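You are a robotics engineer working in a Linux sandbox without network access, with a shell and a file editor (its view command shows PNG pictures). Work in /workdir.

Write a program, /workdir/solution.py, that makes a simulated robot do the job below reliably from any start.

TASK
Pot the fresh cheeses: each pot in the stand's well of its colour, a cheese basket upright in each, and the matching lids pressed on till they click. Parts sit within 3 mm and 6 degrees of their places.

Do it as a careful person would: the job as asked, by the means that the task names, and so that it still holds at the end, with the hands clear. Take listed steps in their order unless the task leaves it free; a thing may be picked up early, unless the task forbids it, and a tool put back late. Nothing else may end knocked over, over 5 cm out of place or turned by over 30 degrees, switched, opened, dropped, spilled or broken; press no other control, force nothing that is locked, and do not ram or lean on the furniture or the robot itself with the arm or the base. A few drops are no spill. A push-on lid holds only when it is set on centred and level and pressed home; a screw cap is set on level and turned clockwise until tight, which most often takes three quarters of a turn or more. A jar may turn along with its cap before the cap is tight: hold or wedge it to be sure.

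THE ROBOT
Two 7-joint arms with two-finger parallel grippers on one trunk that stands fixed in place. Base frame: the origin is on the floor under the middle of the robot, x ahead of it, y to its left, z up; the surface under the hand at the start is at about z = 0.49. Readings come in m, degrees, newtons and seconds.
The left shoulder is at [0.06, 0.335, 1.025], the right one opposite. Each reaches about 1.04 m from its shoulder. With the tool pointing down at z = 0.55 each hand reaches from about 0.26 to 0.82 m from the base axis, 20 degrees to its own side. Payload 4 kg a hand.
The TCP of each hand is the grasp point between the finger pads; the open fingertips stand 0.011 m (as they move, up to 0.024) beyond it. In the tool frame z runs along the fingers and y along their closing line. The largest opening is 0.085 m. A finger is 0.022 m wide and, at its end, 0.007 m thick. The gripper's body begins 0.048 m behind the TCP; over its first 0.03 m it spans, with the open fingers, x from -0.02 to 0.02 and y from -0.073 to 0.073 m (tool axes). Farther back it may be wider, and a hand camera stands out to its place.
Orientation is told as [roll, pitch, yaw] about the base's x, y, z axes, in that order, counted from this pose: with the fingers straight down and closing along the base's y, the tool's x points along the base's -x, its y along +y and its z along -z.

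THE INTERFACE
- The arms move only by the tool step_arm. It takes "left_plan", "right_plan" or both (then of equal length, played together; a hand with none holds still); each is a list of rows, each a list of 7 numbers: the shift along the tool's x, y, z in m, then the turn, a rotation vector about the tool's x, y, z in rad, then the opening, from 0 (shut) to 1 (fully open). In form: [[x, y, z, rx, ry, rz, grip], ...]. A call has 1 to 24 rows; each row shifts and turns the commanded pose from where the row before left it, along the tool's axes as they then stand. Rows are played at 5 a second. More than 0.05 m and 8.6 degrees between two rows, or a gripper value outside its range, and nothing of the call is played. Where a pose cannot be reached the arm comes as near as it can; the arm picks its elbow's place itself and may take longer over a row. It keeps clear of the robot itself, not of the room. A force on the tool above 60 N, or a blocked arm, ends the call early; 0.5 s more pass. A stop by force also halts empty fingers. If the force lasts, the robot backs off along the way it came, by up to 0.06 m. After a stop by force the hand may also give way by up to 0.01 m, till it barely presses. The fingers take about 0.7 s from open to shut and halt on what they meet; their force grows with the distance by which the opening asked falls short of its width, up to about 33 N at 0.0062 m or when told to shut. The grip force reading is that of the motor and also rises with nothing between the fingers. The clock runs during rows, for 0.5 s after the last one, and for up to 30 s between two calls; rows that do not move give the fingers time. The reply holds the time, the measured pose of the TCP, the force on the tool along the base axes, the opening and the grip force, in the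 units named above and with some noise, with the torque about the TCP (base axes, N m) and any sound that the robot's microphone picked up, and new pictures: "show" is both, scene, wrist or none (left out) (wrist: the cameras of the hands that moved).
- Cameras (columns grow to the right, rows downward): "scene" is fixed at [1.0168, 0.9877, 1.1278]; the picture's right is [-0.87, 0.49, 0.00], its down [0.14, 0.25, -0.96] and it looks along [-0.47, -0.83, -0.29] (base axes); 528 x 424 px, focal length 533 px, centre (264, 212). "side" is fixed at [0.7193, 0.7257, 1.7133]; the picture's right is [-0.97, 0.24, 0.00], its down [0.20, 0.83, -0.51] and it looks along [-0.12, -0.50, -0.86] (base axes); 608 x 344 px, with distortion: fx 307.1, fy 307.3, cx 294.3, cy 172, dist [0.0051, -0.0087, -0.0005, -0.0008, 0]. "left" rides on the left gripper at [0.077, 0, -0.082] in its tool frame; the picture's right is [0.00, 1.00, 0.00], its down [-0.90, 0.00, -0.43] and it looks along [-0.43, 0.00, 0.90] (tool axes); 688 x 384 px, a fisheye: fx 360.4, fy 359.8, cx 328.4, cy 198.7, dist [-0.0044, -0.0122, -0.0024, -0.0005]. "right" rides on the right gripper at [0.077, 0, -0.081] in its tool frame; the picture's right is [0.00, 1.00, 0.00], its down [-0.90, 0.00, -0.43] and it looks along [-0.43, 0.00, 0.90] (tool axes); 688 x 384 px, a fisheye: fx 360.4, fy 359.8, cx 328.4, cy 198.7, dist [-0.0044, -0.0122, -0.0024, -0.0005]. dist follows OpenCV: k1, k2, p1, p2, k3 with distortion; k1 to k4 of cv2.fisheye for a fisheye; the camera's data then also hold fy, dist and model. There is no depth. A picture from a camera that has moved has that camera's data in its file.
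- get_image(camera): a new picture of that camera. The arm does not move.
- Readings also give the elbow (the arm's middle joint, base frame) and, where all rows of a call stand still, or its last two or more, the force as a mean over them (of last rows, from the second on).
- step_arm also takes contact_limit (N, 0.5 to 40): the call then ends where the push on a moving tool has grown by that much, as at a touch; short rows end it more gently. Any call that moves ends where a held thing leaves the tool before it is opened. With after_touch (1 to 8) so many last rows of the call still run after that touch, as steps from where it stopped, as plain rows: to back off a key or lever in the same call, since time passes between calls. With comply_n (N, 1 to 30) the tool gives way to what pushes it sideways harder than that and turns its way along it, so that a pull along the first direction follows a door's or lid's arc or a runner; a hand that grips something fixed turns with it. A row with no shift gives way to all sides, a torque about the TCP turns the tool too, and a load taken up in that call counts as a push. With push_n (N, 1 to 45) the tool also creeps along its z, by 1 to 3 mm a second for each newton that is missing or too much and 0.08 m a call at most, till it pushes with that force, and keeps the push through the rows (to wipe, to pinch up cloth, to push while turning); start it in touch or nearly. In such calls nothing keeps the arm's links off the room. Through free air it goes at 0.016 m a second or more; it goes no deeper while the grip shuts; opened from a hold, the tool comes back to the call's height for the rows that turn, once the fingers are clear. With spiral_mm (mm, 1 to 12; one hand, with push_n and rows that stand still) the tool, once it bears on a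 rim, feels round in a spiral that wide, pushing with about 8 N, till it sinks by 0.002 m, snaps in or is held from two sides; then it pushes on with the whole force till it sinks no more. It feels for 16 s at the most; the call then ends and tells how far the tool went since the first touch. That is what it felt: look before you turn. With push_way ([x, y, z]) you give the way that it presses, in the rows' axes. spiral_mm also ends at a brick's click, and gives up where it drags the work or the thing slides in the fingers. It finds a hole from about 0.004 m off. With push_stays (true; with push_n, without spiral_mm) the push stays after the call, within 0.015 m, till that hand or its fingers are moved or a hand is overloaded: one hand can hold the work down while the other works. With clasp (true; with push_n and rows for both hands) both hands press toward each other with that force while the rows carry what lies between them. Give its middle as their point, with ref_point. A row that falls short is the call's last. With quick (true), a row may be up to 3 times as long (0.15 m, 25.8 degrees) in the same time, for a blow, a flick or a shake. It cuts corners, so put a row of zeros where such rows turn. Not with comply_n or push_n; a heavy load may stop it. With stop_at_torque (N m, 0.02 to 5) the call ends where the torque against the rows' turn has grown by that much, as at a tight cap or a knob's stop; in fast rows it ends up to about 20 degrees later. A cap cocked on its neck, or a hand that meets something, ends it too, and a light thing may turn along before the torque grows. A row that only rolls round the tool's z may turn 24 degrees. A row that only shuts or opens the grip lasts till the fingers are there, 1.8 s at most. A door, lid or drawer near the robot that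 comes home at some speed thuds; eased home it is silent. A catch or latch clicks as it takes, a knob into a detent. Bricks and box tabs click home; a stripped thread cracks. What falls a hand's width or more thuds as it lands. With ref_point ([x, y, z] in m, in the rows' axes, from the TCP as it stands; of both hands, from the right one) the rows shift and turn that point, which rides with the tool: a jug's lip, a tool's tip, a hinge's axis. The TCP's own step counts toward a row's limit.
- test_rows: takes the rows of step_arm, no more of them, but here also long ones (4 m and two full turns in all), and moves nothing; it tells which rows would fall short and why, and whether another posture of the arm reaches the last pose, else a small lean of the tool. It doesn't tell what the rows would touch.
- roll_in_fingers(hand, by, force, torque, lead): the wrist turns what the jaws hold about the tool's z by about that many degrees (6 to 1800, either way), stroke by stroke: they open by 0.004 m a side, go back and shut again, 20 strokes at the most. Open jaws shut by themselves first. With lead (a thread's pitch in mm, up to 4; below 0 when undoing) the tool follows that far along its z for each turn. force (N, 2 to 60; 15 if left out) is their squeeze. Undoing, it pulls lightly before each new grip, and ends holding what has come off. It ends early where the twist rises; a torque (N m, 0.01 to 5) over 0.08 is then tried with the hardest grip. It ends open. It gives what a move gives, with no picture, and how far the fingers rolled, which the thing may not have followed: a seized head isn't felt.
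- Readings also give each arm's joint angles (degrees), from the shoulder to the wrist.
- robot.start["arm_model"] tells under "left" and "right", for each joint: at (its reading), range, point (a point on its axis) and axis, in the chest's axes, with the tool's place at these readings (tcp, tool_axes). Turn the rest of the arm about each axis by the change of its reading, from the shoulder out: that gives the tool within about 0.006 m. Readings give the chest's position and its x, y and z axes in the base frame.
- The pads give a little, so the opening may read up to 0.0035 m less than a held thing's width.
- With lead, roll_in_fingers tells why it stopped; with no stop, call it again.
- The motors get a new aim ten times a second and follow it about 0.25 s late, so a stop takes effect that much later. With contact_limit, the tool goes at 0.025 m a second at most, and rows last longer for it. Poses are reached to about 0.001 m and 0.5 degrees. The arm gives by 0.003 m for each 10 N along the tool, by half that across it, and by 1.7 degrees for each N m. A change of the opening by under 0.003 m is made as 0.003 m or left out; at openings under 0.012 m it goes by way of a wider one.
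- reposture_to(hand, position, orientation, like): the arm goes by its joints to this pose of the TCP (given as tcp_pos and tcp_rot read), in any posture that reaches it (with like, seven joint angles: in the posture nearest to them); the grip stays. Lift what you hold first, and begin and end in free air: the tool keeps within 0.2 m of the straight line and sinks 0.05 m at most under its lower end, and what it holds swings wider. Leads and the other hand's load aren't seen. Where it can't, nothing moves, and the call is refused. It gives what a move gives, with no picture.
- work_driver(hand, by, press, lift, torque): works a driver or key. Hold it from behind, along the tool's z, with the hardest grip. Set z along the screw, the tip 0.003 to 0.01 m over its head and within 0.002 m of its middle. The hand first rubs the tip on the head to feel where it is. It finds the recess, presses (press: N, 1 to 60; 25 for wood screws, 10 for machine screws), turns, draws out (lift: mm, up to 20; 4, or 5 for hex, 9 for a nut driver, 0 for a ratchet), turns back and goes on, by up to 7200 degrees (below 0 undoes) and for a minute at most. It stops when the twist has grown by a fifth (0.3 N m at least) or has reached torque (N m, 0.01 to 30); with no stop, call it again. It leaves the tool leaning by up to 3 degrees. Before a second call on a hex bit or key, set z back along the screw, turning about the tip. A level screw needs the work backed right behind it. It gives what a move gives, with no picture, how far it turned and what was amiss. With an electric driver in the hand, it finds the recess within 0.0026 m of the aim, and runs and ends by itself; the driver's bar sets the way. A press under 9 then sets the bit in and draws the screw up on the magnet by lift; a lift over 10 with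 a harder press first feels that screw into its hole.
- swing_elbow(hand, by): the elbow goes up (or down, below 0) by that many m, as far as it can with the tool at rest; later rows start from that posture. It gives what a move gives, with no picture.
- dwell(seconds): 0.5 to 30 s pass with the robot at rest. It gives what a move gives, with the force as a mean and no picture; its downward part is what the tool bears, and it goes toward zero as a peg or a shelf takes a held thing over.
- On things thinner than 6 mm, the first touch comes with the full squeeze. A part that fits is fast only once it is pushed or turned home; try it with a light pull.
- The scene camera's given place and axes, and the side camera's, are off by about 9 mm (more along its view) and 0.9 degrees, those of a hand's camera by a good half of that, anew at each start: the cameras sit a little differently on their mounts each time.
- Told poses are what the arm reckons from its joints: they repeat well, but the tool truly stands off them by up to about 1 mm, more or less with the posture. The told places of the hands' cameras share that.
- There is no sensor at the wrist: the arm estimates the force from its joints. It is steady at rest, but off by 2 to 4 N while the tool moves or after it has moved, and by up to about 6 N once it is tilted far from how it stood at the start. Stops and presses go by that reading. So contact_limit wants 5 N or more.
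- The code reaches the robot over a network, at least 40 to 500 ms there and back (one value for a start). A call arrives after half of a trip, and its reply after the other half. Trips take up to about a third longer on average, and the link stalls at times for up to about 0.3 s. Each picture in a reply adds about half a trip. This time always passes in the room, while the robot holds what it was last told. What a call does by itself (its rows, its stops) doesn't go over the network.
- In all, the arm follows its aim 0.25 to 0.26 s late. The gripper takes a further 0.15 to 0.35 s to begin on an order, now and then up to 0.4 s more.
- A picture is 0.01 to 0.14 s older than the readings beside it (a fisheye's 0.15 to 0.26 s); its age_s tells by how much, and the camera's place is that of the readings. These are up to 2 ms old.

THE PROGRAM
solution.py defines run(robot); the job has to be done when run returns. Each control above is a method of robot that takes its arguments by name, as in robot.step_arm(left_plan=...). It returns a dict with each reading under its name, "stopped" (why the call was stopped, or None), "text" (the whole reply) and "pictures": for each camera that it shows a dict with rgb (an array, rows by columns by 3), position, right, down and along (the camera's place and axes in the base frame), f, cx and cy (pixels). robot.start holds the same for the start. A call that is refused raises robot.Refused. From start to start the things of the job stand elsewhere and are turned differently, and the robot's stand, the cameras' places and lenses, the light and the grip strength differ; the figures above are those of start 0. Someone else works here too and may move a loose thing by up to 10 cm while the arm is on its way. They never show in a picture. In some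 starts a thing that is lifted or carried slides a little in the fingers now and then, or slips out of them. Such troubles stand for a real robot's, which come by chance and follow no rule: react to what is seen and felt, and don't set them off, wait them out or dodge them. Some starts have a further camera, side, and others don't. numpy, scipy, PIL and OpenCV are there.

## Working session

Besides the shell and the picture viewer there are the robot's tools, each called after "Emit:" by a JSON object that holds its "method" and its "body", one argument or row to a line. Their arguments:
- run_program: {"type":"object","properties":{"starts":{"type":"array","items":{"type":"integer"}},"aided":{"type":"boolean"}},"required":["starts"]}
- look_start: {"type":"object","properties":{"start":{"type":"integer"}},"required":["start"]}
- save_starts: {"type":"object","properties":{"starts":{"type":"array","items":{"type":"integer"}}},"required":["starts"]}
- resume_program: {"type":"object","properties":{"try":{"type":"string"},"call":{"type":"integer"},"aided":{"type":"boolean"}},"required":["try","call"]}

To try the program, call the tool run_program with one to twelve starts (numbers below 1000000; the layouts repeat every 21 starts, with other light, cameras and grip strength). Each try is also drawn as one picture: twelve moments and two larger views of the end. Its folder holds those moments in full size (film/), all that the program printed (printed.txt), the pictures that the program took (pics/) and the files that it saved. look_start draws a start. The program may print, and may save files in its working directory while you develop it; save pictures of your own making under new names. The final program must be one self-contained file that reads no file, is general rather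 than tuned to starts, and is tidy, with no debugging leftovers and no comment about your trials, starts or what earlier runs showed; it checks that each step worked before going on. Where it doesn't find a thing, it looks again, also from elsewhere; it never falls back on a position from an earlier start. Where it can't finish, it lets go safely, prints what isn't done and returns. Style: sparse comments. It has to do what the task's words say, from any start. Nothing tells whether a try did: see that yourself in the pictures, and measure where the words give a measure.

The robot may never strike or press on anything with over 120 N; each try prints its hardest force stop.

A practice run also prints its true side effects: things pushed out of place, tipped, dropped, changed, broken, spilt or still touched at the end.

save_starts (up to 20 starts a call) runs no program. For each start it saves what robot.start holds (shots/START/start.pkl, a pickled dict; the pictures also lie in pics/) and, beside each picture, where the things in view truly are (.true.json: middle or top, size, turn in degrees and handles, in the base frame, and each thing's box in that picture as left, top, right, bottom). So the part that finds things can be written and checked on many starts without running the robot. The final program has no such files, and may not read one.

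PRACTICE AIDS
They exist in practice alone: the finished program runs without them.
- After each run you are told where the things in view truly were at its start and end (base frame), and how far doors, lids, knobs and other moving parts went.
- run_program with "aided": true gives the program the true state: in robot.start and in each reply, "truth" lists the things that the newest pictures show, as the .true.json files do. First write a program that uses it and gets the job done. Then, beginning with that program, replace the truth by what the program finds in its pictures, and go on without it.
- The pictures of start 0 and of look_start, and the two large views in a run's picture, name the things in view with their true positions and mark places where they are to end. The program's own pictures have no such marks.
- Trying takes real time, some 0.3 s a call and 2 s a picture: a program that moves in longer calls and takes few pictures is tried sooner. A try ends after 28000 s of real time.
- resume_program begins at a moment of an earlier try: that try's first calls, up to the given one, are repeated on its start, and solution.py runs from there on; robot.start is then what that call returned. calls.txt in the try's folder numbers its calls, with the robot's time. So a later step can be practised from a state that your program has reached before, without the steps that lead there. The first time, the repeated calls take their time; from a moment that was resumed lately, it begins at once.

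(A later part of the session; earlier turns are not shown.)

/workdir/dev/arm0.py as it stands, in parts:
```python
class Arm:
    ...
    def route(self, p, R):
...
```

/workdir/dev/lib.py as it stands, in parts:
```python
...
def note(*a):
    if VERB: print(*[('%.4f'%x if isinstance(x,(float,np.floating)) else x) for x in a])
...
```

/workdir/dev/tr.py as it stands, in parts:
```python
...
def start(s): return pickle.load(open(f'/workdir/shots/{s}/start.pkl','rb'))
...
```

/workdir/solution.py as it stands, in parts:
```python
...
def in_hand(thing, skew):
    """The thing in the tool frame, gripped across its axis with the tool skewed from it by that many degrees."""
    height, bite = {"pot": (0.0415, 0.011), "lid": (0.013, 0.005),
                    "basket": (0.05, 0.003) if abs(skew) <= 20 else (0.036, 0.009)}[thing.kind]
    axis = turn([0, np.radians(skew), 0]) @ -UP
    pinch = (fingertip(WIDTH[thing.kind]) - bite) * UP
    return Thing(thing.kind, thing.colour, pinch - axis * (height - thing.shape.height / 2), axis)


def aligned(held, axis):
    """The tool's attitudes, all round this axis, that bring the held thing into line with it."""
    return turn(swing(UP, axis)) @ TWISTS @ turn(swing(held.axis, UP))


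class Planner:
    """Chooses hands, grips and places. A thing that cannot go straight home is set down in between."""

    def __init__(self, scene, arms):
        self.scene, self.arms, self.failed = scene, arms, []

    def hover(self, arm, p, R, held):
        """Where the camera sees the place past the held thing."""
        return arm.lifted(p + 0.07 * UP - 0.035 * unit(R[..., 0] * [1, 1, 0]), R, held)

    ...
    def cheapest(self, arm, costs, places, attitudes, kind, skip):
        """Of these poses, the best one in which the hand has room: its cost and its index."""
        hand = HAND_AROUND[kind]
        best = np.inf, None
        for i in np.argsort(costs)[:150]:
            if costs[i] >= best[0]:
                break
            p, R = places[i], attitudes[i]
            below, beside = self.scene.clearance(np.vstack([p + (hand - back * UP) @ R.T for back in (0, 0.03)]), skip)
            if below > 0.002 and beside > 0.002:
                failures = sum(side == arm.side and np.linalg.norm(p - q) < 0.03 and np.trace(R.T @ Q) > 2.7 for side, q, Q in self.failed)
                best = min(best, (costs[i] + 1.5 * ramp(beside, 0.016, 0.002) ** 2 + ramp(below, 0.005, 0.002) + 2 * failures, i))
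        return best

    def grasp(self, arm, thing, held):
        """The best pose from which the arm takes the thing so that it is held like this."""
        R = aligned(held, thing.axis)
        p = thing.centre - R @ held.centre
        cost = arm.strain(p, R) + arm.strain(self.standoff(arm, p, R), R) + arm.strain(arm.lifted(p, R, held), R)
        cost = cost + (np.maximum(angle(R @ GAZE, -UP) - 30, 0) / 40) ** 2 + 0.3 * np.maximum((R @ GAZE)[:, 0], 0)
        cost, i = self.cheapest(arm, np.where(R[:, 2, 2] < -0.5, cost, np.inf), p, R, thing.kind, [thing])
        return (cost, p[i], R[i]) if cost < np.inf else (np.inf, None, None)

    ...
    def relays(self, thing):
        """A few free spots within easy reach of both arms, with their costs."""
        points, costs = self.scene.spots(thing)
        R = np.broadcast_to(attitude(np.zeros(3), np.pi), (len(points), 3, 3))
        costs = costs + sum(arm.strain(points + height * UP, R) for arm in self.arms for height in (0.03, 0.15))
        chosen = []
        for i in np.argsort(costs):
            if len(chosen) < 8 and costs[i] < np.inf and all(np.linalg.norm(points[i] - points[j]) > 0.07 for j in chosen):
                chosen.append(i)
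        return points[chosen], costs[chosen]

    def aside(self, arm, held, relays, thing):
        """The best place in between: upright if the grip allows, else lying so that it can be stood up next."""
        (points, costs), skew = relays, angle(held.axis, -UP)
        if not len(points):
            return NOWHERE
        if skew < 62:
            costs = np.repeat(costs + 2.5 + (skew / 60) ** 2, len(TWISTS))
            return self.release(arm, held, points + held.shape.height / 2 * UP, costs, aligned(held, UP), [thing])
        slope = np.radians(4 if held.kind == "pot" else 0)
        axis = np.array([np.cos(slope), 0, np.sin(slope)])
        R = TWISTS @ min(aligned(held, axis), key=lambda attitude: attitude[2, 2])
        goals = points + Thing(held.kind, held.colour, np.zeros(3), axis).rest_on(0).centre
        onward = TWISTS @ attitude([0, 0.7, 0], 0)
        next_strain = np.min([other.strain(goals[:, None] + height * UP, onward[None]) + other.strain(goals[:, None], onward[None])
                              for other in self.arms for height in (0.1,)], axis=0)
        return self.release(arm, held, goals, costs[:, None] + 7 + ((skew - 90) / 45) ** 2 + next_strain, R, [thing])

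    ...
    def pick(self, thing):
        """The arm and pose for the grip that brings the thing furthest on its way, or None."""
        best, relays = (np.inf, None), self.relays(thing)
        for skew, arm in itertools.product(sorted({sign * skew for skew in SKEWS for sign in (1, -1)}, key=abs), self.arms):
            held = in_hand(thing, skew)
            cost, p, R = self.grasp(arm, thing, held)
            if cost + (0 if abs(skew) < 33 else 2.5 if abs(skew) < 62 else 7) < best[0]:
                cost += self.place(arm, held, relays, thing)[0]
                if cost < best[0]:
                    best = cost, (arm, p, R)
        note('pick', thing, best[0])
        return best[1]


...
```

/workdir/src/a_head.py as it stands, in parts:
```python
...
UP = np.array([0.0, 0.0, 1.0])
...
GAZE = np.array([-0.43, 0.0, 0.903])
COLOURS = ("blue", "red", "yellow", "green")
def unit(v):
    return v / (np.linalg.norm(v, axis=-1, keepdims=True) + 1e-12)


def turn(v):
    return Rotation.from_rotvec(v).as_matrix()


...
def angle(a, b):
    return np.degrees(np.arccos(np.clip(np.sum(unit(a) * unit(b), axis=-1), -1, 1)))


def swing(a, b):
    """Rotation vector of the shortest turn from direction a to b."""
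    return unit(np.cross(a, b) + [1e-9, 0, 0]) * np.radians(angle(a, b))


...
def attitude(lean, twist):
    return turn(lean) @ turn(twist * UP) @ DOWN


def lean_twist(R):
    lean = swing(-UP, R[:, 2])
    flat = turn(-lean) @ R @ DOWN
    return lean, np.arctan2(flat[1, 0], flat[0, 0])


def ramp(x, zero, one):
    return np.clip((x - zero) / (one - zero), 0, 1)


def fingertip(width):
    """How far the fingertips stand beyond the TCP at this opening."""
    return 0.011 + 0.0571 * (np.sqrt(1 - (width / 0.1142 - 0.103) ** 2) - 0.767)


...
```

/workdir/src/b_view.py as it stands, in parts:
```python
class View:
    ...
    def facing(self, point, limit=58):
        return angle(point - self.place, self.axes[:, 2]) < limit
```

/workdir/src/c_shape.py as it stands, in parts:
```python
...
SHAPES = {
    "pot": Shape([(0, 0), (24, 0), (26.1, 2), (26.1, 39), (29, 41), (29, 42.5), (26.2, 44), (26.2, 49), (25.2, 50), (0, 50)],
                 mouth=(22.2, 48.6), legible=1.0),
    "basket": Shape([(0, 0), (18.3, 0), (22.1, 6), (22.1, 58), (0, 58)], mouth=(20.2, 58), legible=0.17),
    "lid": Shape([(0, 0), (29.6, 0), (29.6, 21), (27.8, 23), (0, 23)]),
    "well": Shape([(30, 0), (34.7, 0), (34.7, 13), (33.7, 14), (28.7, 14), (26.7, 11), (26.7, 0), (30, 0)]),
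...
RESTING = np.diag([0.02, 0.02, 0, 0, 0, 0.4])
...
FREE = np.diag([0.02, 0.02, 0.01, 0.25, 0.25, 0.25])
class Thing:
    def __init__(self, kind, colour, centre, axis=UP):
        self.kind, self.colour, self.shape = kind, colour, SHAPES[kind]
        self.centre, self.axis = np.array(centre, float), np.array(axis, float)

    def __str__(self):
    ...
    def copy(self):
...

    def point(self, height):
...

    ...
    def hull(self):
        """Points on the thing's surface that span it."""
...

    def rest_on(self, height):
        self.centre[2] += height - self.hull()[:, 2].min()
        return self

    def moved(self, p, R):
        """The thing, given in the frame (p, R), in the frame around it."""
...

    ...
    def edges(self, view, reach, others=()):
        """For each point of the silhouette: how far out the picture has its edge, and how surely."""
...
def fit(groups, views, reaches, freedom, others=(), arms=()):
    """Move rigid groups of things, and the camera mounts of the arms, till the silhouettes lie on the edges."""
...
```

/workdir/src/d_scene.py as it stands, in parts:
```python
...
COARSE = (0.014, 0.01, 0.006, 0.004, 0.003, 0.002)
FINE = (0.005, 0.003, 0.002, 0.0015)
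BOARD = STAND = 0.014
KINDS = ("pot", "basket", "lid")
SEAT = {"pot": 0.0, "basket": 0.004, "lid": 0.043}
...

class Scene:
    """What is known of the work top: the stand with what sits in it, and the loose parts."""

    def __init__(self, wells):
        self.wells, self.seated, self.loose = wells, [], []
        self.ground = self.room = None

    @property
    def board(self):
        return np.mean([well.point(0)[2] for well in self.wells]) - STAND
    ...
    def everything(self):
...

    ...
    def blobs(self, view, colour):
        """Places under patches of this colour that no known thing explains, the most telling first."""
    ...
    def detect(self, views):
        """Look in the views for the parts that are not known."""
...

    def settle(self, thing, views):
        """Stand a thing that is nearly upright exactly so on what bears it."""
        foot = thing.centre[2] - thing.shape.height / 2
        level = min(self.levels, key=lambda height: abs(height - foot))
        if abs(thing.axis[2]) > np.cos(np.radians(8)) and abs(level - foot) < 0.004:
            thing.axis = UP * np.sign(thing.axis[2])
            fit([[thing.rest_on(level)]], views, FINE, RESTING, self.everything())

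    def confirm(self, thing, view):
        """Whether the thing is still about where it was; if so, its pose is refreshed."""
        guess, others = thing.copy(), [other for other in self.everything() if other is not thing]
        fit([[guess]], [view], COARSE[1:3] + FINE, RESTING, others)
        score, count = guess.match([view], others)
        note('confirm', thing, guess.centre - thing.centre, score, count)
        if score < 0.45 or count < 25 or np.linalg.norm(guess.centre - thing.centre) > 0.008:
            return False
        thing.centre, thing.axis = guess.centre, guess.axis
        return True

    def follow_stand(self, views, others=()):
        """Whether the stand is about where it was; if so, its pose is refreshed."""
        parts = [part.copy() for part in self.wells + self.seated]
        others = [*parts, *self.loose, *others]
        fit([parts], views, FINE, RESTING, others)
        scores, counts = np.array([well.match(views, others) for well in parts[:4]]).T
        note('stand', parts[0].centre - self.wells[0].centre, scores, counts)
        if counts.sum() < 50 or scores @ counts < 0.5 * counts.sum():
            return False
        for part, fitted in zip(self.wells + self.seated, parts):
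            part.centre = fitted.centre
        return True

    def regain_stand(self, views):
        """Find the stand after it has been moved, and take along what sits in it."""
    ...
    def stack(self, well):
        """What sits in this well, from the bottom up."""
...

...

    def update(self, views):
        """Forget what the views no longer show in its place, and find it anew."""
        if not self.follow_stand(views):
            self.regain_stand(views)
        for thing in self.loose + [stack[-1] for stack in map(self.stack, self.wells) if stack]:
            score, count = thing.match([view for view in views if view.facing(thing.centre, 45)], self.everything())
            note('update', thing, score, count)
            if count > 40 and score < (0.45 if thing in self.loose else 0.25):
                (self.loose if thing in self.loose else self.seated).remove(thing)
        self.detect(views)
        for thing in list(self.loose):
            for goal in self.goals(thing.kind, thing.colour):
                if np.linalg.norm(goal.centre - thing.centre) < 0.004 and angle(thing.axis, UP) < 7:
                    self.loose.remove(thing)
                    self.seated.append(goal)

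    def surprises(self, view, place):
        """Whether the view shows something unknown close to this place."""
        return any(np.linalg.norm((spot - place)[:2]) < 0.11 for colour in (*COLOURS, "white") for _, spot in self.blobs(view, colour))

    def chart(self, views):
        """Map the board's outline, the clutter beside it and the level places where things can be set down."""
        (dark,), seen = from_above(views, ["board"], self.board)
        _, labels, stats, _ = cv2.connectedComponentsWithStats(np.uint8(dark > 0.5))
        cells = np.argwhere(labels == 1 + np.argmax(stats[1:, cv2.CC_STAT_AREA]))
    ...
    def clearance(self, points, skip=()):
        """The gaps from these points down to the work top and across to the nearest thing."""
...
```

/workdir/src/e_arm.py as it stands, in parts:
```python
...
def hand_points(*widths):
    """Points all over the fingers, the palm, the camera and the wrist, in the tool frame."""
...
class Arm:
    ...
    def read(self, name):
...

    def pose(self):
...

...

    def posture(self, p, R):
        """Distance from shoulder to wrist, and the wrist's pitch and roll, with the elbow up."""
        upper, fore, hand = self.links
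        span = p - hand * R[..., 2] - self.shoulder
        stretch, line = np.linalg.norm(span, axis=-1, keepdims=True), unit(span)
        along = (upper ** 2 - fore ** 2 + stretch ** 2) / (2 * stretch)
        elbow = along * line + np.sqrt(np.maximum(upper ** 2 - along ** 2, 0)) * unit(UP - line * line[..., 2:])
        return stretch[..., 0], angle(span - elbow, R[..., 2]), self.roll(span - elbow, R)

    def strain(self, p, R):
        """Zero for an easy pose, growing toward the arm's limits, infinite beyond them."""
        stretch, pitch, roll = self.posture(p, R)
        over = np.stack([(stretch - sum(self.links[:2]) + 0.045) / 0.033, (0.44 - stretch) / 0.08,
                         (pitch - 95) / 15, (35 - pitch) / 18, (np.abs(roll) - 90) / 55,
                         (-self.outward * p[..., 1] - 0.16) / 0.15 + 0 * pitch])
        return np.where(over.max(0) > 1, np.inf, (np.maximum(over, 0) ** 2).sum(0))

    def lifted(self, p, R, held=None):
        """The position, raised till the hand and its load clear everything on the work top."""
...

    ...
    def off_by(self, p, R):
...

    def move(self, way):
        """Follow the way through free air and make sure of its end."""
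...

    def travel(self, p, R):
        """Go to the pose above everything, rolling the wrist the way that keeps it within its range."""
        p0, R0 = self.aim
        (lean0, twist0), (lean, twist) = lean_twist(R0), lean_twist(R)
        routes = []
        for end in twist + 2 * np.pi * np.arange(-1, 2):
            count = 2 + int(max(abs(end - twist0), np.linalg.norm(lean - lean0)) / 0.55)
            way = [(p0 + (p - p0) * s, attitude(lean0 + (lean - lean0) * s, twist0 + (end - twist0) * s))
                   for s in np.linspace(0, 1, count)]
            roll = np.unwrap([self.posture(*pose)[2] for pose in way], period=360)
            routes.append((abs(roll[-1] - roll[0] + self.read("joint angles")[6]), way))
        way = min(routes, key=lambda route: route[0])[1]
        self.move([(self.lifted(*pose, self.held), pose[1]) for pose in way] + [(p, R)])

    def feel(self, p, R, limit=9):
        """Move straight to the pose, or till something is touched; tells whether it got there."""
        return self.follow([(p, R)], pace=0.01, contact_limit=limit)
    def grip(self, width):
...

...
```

View /workdir/v/a.png

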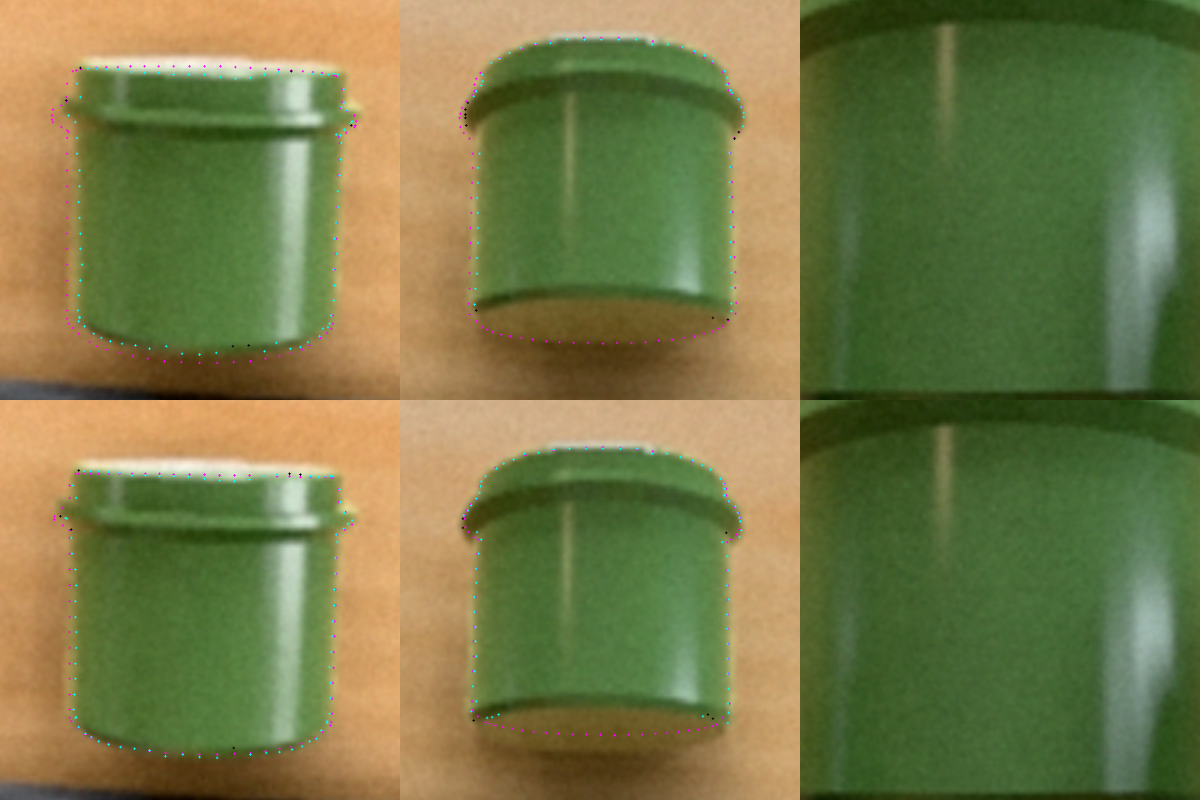

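```bash
cd /workdir && grep -h ' press ' runs/007_*/notes.txt | grep snap | sed -E 's/.* lid ([0-9]+) .*/\1/' | sort | uniq -c; grep -h ' press ' runs/007_start16/notes.txt | cut -c1-150 | head -3; cat > dev/sub.py <<'E'
def sub(f,a,b,n=1):
    f='/workdir/'+f; s=open(f).read(); assert s.count(a)>=1,(f,a); assert n==0 or s.count(a)==n,(f,a,s.count(a)); open(f,'w').write(s.replace(a,b))
def method(f,name,new):
    """Replace a method or function by name."""
    import re
    f='/workdir/'+f; s=open(f).read(); m=re.search(r'(?m)^( *)def %s\('%name,s); assert m,name
    ind=len(m[1]); lines=s[m.start():].split('\n'); k=1
    while k<len(lines) and (not lines[k].strip() or len(lines[k])-len(lines[k].lstrip())>ind): k+=1
    while not lines[k-1].strip(): k-=1
    rest='\n'.join(lines[k:])
    open(f,'w').write(s[:m.start()]+(new.strip('\n')+'\n' if new.strip() else '')+(rest if new.strip() else rest[1:]))
E
python3 - <<'E'
import sys; sys.path.insert(0,'dev')
from sub import *
f='src/c_shape.py'
method(f,'match','''
    def match(self, views, others=(), slack=0.0):
        """How well the views bear this pose out, from 0 to 1, and on how many points of the silhouette."""
        scores = [np.zeros(0)]
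        for view in views:
            if view.facing(self.centre):
                tolerance = 0.0006 + slack + 0.002 * np.linalg.norm(self.centre - view.place)
                _, _, gap, merit = self.edges(view, 0.002 + slack, others)
                scores.append(np.minimum(merit / 0.5, 1) * np.exp(-(gap / tolerance) ** 2))
        scores = np.concatenate(scores)
        return scores.sum() / (len(scores) + 3), len(scores)
''')
sub(f,'''        self.centre, self.axis = np.array(centre, float), np.array(axis, float)
''','''        self.centre, self.axis, self.settled = np.array(centre, float), np.array(axis, float), False
''')
sub(f,'''    def rest_on(self, height):
''','''    def lay(self):
        """Give the axis the slope that it has when the thing lies on its side."""
        self.axis = unit(unit(self.axis * [1, 1, 0]) + 0.074 * (self.kind == "pot") * UP)
        return self

    def rest_on(self, height):
''')
f='src/d_scene.py'
sub(f,'''BOARD = STAND = 0.014
''','''SLACK = 0.001
BOARD = STAND = 0.014
''')
sub(f,'''        self.ground = self.room = None
''','''        self.ground = self.room = None
        self.examined = []
''')
method(f,'settle','''
    def settle(self, thing, views):
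        """Refine a thing's pose; if it nearly stands or lies on a level surface, make it do so exactly."""
        fit([[thing]], views, FINE, FREE, self.everything())
        upright = Thing(thing.kind, thing.colour, thing.centre, UP * np.sign(thing.axis[2]))
        ideal = min(upright, thing.copy().lay(), key=lambda pose: angle(pose.axis, thing.axis))
        ideal.rest_on(min(self.levels, key=lambda level: abs(level - ideal.hull()[:, 2].min())))
        thing.settled = angle(ideal.axis, thing.axis) < 8 and abs(ideal.centre[2] - thing.centre[2]) < 0.004
        if thing.settled:
            thing.centre, thing.axis = ideal.centre, ideal.axis
            fit([[thing]], views, FINE, RESTING, self.everything())
''')
method(f,'confirm','''
    def confirm(self, thing, view):
        """Whether the thing is still about where it was; if so, its pose is refreshed."""
        others, options = [other for other in self.everything() if other is not thing], []
        for reaches in (FINE[1:], COARSE[1:3] + FINE):
            guess = thing.copy()
            fit([[guess]], [view], reaches, RESTING, others)
            options.append((*guess.match([view], others, SLACK), guess))
        score, count, guess = max(options, key=lambda option: option[0])
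        note('confirm', thing, guess.centre - thing.centre, score, count)
        if score < 0.45 or count < 20 or np.linalg.norm(guess.centre - thing.centre) > 0.008:
            return False
        thing.centre, thing.axis = guess.centre, guess.axis
        return True
''')
method(f,'follow_stand','''
    def stand_match(self, parts, views):
        scores, counts = np.array([part.match(views, parts + self.loose, SLACK) for part in parts]).T
        return scores @ counts / max(counts.sum(), 1), counts.sum()

    def follow_stand(self, views):
        """Whether the stand is about where it was; if so, its pose is refreshed."""
        parts = [part.copy() for part in self.wells + self.seated]
        fit([parts], views, FINE, RESTING, parts + self.loose)
        score, count = self.stand_match(parts, views)
        note('stand', parts[0].centre - self.wells[0].centre, score, count)
        if count < 40 or score < 0.45:
            return False
        for part, fitted in zip(self.wells + self.seated, parts):
            part.centre = fitted.centre
        return True
''')
method(f,'goals','''
    def ready(self, kind, colour="white"):
        """The wells that can take a thing of this kind and colour now."""
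        return [well for well in self.wells if len(self.stack(well)) == KINDS.index(kind) and colour in ("white", well.colour)]
''')
method(f,'update','''
    def update(self, views):
        """Forget what the views no longer show in its place, and find it anew."""
        if not self.follow_stand(views):
            self.regain_stand(views)
        for thing in self.loose + [stack[-1] for stack in map(self.stack, self.wells) if stack]:
            near = [view for view in views if view.facing(thing.centre, 45)]
            score, count = thing.match(near, self.everything(), SLACK)
            note('update', thing, score, count)
            if count > 40 and score < (0.45 if thing in self.loose else 0.3):
                (self.loose if thing in self.loose else self.seated).remove(thing)
            elif count > 200 and thing in self.loose:
                self.settle(thing, near)
        self.detect(views)
        for thing in list(self.loose):
            for well in self.ready(thing.kind, thing.colour):
                if np.linalg.norm(seat(thing.kind, well).centre - thing.centre) < 0.004 and angle(thing.axis, UP) < 7:
                    self.loose.remove(thing)
                    self.seated.append(seat(thing.kind, well))
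''')
method(f,'surprises','''
    def surprises(self, view, place):
        """Whether the view shows something new close to this place."""
        spots = [spot for colour in (*COLOURS, "white") for _, spot in self.blobs(view, colour)
                 if np.linalg.norm((spot - place)[:2]) < 0.11 and all(np.linalg.norm(spot - old) > 0.025 for old in self.examined)]
        self.examined += spots
        return bool(spots)
''')
sub(f,'''class Scene:
''','''def seat(kind, well):
    """A thing of this kind where it belongs at this well."""
    return Thing(kind, "white" if kind == "basket" else well.colour, well.point(SEAT[kind] + SHAPES[kind].height / 2))


class Scene:
''')
f='src/e_arm.py'
method(f,'posture','''
    def posture(self, p, R):
        """Distance from shoulder to wrist and the wrist's three joint angles, with the elbow up and a little out."""
        upper, fore, hand = self.links
        span = p - hand * R[..., 2] - self.shoulder
        stretch, line = np.linalg.norm(span, axis=-1, keepdims=True), unit(span)
        along, up = (upper ** 2 - fore ** 2 + stretch ** 2) / (2 * stretch), unit(UP - line * line[..., 2:])
        bend = 0.93 * up + 0.37 * self.outward * np.cross(up, line)
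        forearm = span - along * line - np.sqrt(np.maximum(upper ** 2 - along ** 2, 0)) * bend
        yaw = angle(np.cross(bend, line), np.cross(forearm, R[..., 2]))
        return stretch[..., 0], yaw, angle(forearm, R[..., 2]), self.roll(forearm, R)
''')
method(f,'strain','''
    def strain(self, p, R):
        """Zero for an easy pose, growing toward the arm's limits, infinite beyond them."""
        stretch, yaw, pitch, roll = self.posture(p, R)
        over = np.stack(np.broadcast_arrays(
            (stretch - sum(self.links[:2]) + 0.045) / 0.033, (0.46 - stretch) / 0.08, (yaw - 55) / 40, (pitch - 95) / 15,
            (42 - pitch) / 20, (np.abs(roll) - 90) / 55, (-self.outward * p[..., 1] - 0.16) / 0.15))
        return np.where(over.max(0) > 1, np.inf, (np.maximum(over, 0) ** 2).sum(0))
''')
method(f,'travel','''
    def travel(self, p, R):
        """Go to the pose above everything, turning the wrist the way that keeps it within its range."""
        p0, R0 = self.aim
        (lean0, twist0), (lean, twist) = lean_twist(R0), lean_twist(R)
        routes = []
        for end, dip in itertools.product(twist + 2 * np.pi * np.arange(-1, 2), (0, 0.5, 1)):
            count = 3 + int(max(abs(end - twist0), np.linalg.norm(lean - lean0)) / 0.55)
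            s = np.linspace(0, 1, count)[:, None]
            turns = attitude((lean0 + (lean - lean0) * s) * (1 - dip * np.sin(np.pi * s)), twist0 + (end - twist0) * s)
            places = self.lifted(p0 + (p - p0) * s, turns, self.held)
            roll = np.unwrap(self.posture(places, turns)[3], period=360)
            overrun = abs(roll[-1] - roll[0] + self.read("joint angles")[6]) / 30
            routes.append((overrun + dip + np.minimum(self.strain(places, turns), 4).max(), list(zip(places, turns))))
        self.move(min(routes, key=lambda route: route[0])[1] + [(p, R)])
''')
method(f,'park','''
    def wound(self):
        """Whether the arm has drifted far from its usual posture."""
        joints = self.read("joint angles")
        return abs(joints[0]) > 100 or joints[1] < -5 or not -100 < joints[2] < 20 or abs(joints[4]) > 110 or joints[5] < 5

    def park(self):
        """Draw back beside the shoulder, where the other arm has room, and unwind if need be."""
        p, R = self.shoulder + [0.37, 0.14 * self.outward, 0.06], attitude(np.zeros(3), np.pi)
        if self.off_by(p, R) > 0.01:
            with contextlib.suppress(Trouble):
                self.travel(p, R)
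        if self.wound() and self.pose()[0][2] > self.floor + 0.1:
            with contextlib.suppress(self.robot.Refused):
                self.reply = self.robot.reposture_to(hand=self.side, position=list(map(float, p)), orientation=[0, 0, 180],
                                                     like=[0, 20, -25, 90, 10, 80, float(self.posture(p, R)[3])])
            self.aim = self.pose()
            note('unwound', self.side, self.read("joint angles"))
''')
E
cat > src/f_plan.py <<'E'


WIDTH = {"pot": 0.058, "basket": 0.044, "lid": 0.059}
ENTRY = {"pot": 0.014, "basket": 0.046, "lid": 0.019}
# Height of the pinch on the thing, how far the fingertips reach past it, and the cost of so shallow a grip.
GRIPS = {"pot": ((0.0415, 0.017, 0), (0.0415, 0.011, 0.8)),
         "basket": ((0.047, 0.008, 0), (0.036, 0.013, 0), (0.036, 0.008, 0.8)),
         "lid": ((0.0125, 0.0075, 0), (0.0135, 0.006, 0.2), (0.014, 0.004, 0.5))}
SKEWS = [sign * skew for skew in (10, 20, 30, 45, 60, 75, 90, 105, 120, 135, 150) for sign in (1, -1)]
TWISTS = turn(np.radians(np.arange(0, 360, 15))[:, None] * UP)
HAND_AROUND = {kind: hand_points(width, width + 0.02) for kind, width in WIDTH.items()}
STANDOFF = 0.1

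Place = collections.namedtuple("Place", "cost p R goal well", defaults=(None,) * 4)
NOWHERE = Place(np.inf)


def in_hand(thing, skew, height, bite):
    """The thing in the tool frame, gripped across its axis with the tool skewed from it by that many degrees."""
    axis = turn([0, np.radians(skew), 0]) @ -UP
    pinch = (fingertip(WIDTH[thing.kind]) - bite) * UP
    return Thing(thing.kind, thing.colour, pinch - axis * (height - thing.shape.height / 2), axis)


def aligned(held, axis):
    """The tool's attitudes, all round this axis, that bring the held thing into line with it."""
    return turn(swing(UP, axis)) @ TWISTS @ turn(swing(held.axis, UP))


def last_bit(held):
    """How far short of its seat the thing has to be let go, so that the fingertips stay off the rim that takes it."""
    if held.kind == "lid":
        return 0.0
    width = WIDTH[held.kind]
    tips = np.array(list(itertools.product((-0.011, 0.011), (-width / 2, width / 2), [fingertip(width)])))
    return max(ENTRY[held.kind] + 0.0025 - ((tips - held.point(0)) @ held.axis).min(), 0.0)


class Planner:
    """Chooses hands, grips and places. A thing that cannot go straight home is set down in between."""

    def __init__(self, scene, arms):
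        self.scene, self.arms, self.failed = scene, arms, []

    def hover(self, arm, p, R, held):
        """Where the camera sees the place past the held thing."""
        return arm.lifted(p + 0.07 * UP - 0.035 * unit(R[..., 0] * [1, 1, 0]), R, held)

    def standoff(self, arm, p, R):
        return arm.lifted(p - STANDOFF * R[..., 2], R)

    def cheapest(self, arm, costs, places, attitudes, kind, skip):
        """Of these poses, the best one in which the hand has room: its cost and its index."""
        hand, best = HAND_AROUND[kind], (np.inf, None)
        for i in np.argsort(costs)[:150]:
            if costs[i] >= best[0]:
                break
            p, R = places[i], attitudes[i]
            below, beside = self.scene.clearance(np.vstack([p + (hand - back * UP) @ R.T for back in (0, 0.03)]), skip)
            if below > 0.002 and beside > 0.002:
                failures = sum(side == arm.side and np.linalg.norm(p - q) < 0.03 and np.trace(R.T @ Q) > 2.7
                               for side, q, Q in self.failed)
                tight = 1.5 * ramp(beside, 0.016, 0.002) ** 2 + ramp(below, 0.0045, 0.002)
                best = min(best, (costs[i] + tight + 2 * failures, i))
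        return best

    def grasp(self, arm, thing, held):
        """The best pose from which the arm takes the thing so that it is held like this."""
        R = aligned(held, thing.axis)
        p, gaze = thing.centre - R @ held.centre, R @ GAZE
        costs = arm.strain(p, R) + arm.strain(self.standoff(arm, p, R), R) + arm.strain(arm.lifted(p, R, held), R)
        costs += (np.maximum(angle(gaze, -UP) - 30, 0) / 40) ** 2 + 0.3 * np.maximum(gaze[:, 0], 0)
        cost, i = self.cheapest(arm, np.where(R[:, 2, 2] < -0.5, costs, np.inf), p, R, thing.kind, [thing])
        return Place(cost, p[i], R[i]) if cost < np.inf else NOWHERE

    def release(self, arm, held, centres, costs, attitudes, skip):
        """The best of these places for the held thing's middle, in the best of these attitudes."""
        R = np.tile(attitudes, (len(centres), 1, 1))
        p = np.repeat(centres, len(attitudes), 0) - R @ held.centre
        costs = np.ravel(costs) + arm.strain(p, R) + arm.strain(self.hover(arm, p, R, held), R)
        cost, i = self.cheapest(arm, np.where(R[:, 2, 2] < -0.4, costs, np.inf), p, R, held.kind, skip)
        return Place(cost, p[i], R[i], held.moved(p[i], R[i])) if cost < np.inf else NOWHERE

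    def into(self, arm, held, well, attitudes, thing=None):
        goal, skew, gap = seat(held.kind, well), angle(held.axis, -UP), last_bit(held)
        if skew > 38 or gap > 0.016:
            return NOWHERE
        costs = (skew / 22) ** 2 + 0.3 * np.maximum((attitudes @ GAZE)[:, 0], 0)
        place = self.release(arm, held, [goal.centre + gap * UP], costs, attitudes, [thing, *self.scene.stack(well)])
        return place._replace(goal=goal, well=well)

    def relays(self, thing):
        """A few free spots within easy reach of both arms, with their costs."""
        points, costs = self.scene.spots(thing)
        R = np.broadcast_to(attitude(np.zeros(3), np.pi), (len(points), 3, 3))
        costs = costs + sum(np.minimum(arm.strain(points + height * UP, R), 2) for arm in self.arms for height in (0.03, 0.15))
        chosen = []
        for i in np.argsort(costs):
            if len(chosen) < 12 and all(np.linalg.norm(points[i] - points[j]) > 0.06 for j in chosen):
                chosen.append(i)
        return points[chosen], costs[chosen]

    def aside(self, arm, held, relays, thing=None):
        """The best place in between: upright if the grip allows, else lying so that it can be stood up next."""
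        (points, costs), skew = relays, angle(held.axis, -UP)
        if not len(points):
            return NOWHERE
        upright = NOWHERE
        if skew < 66:
            extra = np.repeat(costs + 2.5 + (skew / 60) ** 2, len(TWISTS))
            upright = self.release(arm, held, points + held.shape.height / 2 * UP, extra, aligned(held, UP), [thing])
        if upright.cost < 7 or skew < 25:
            return upright
        lying = Thing(held.kind, held.colour, np.zeros(3), [1, 0, 0]).lay().rest_on(0)
        R = TWISTS @ min(aligned(held, lying.axis), key=lambda option: option[2, 2])
        centres, onward = (points + lying.centre)[:, None], (TWISTS @ attitude([0, 0.7, 0], 0))[None]
        later = np.min([other.strain(centres, onward) + other.strain(centres + 0.1 * UP, onward) for other in self.arms], axis=0)
        extra = costs[:, None] + 7 + ((skew - 90) / 45) ** 2 + later
        return min(upright, self.release(arm, held, centres[:, 0], extra, R, [thing]), key=lambda place: place.cost)

    def place(self, arm, held, relays, thing=None):
        """Where to take the held thing: home if that is easy enough."""
        homes = [self.into(arm, held, well, aligned(held, UP), thing) for well in self.scene.ready(held.kind, held.colour)]
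        best = min([NOWHERE, *homes], key=lambda place: place.cost)
        return best if best.cost < 2.5 else min(best, self.aside(arm, held, relays, thing), key=lambda place: place.cost)

    def adjust(self, arm, place):
        """The same place for the thing as it sits in the fingers now, with the least turn of the hand."""
        R = (turn(swing(place.R @ arm.held.axis, place.goal.axis)) @ place.R)[None]
        if place.well:
            return self.into(arm, arm.held, place.well, R)
        return self.release(arm, arm.held, [place.goal.centre], 0, R, [])

    def pick(self, thing):
        """The arm and pose for the grip that brings the thing furthest on its way, or None."""
        best, relays = (np.inf, None), self.relays(thing)
        for skew, (height, bite, shallow), arm in itertools.product([0, *SKEWS], GRIPS[thing.kind], self.arms):
            held = in_hand(thing, skew, height, bite)
            grasp = self.grasp(arm, thing, held)
            cost = grasp.cost + shallow + 0.3 * (abs(skew) > 40 and height > 0.045)
            if cost + (0 if abs(skew) < 38 else 2.5 if abs(skew) < 66 else 7) < best[0]:
                cost += self.place(arm, held, relays, thing).cost
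                if cost < best[0]:
                    best = cost, (arm, grasp.p, grasp.R)
        note('pick', thing, best[0])
        return best[1]
E
cat > /tmp/t3.sed <<'E'
s/cost,p2,R2,goal=pl.place(arm,held,pl.relays(None))/cost,p2,R2,goal,home=pl.place(arm,held,pl.relays(None))/
/home=min(np/d
s/lean {angle(R\[:,2\],-UP):3.0f} strain/lean {angle(R[:,2],-UP):3.0f} z{held.centre[2]*1000:.0f} strain/
E
sed -i -f /tmp/t3.sed dev/t3.py; python3 dev/t3.py;  python3 dev/t3.py 115 103 | cut -c1-135 | grep -v 'tilt   0 . skew   0'
```

```text
     17 20
      6 32
[190 318] press yellow lid 20 [ 0.0014 -0.001   0.0011] [-3.2, 2.4, 20.0]  None
[191 320] press yellow lid 32 [ 0.0014 -0.0013 -0.    ] [-6.3, 4.2, 31.6] heard: snap None
[216 353] press green lid 20 [ 0.0011 -0.0003  0.0011] [-5.2, 2.0, 21.1]  None
== 100 16 12 moves 2.7
== 101 17 14 moves 3.3
== 102 18 15 moves 3.4
== 103 19 14 moves 3.6
== 104 20 15 moves 4.6
== 105 0 14 moves 3.1
== 108 3 14 moves 3.2
== 109 4 15 moves 3.8
== 110 5 13 moves 2.7
== 111 6 15 moves 3.4
== 115 10 16 moves 4.2
== 116 11 14 moves 3.1
== 115 10 16 moves 4.3
green pot   [0.769 0.173] tilt  25 l skew  45 lean  20 z14 strain 0.0 -> [ 0.38  -0.06   0.795] tilt   0 lean  45 cost 4.1 t 0.2
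red pot     [0.403 0.332] tilt  86 l skew 105 lean  20 z-2 strain 0.1 -> [0.62  0.02  0.812] tilt  86 lean  19 cost 7.5 t 0.1
red pot     [0.62 0.02] tilt  86 l skew  30 lean  57 z23 strain 0.1 -> HOME tilt   0 lean  30 cost 2.0 t 0.3
basket      [0.812 0.424] tilt  90 l skew 105 lean  16 z7 strain 0.0 -> [0.62  0.02  0.806] tilt  90 lean  15 cost 7.3 t 0.1
basket      [0.62 0.02] tilt  90 r skew  45 lean  45 z14 strain 0.1 -> [0.62  0.02  0.813] tilt   0 lean  45 cost 3.3 t 0.4
basket      [ 0.73  -0.047] tilt   0 r skew  20 lean  20 z31 strain 0.0 -> HOME tilt   0 lean  20 cost 0.9 t 0.2
red lid     [ 0.728 -0.125] tilt   0 r skew  20 lean  20 z15 strain 0.0 -> HOME tilt   0 lean  20 cost 1.8 t 0.5
blue lid    [0.69  0.602] tilt   0 l skew  10 lean  10 z15 strain 0.0 -> HOME tilt   0 lean  10 cost 0.2 t 0.2
yellow lid  [ 0.525 -0.169] tilt  17 l skew  20 lean  13 z13 strain 0.0 -> HOME tilt   0 lean  20 cost 0.8 t 0.7
== 103 19 14 moves 3.9
green pot   [0.732 0.126] tilt   0 l skew  10 lean  10 z19 strain 0.0 -> HOME tilt   0 lean  10 cost 0.6 t 0.2
basket      [0.747 0.474] tilt   0 l skew  10 lean  10 z32 strain 0.0 -> HOME tilt   0 lean  10 cost 0.2 t 0.2
basket      [ 0.863 -0.029] tilt  90 l skew 135 lean  45 z1 strain 0.1 -> [0.58  0.04  0.804] tilt  90 lean  45 cost 8.5 t 0.2
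basket      [0.58 0.04] tilt  90 r skew  45 lean  45 z14 strain 0.3 -> [0.58  0.04  0.811] tilt   0 lean  45 cost 3.1 t 0.3
red lid     [ 0.687 -0.092] tilt   0 l skew  20 lean  20 z15 strain 0.0 -> HOME tilt   0 lean  20 cost 0.8 t 0.5
blue lid    [0.794 0.63 ] tilt   0 l skew  20 lean  20 z15 strain 0.0 -> HOME tilt   0 lean  20 cost 0.8 t 0.2
yellow lid  [ 0.595 -0.112] tilt  19 l skew  20 lean  11 z13 strain 0.0 -> HOME tilt   0 lean  20 cost 0.8 t 0.9
```

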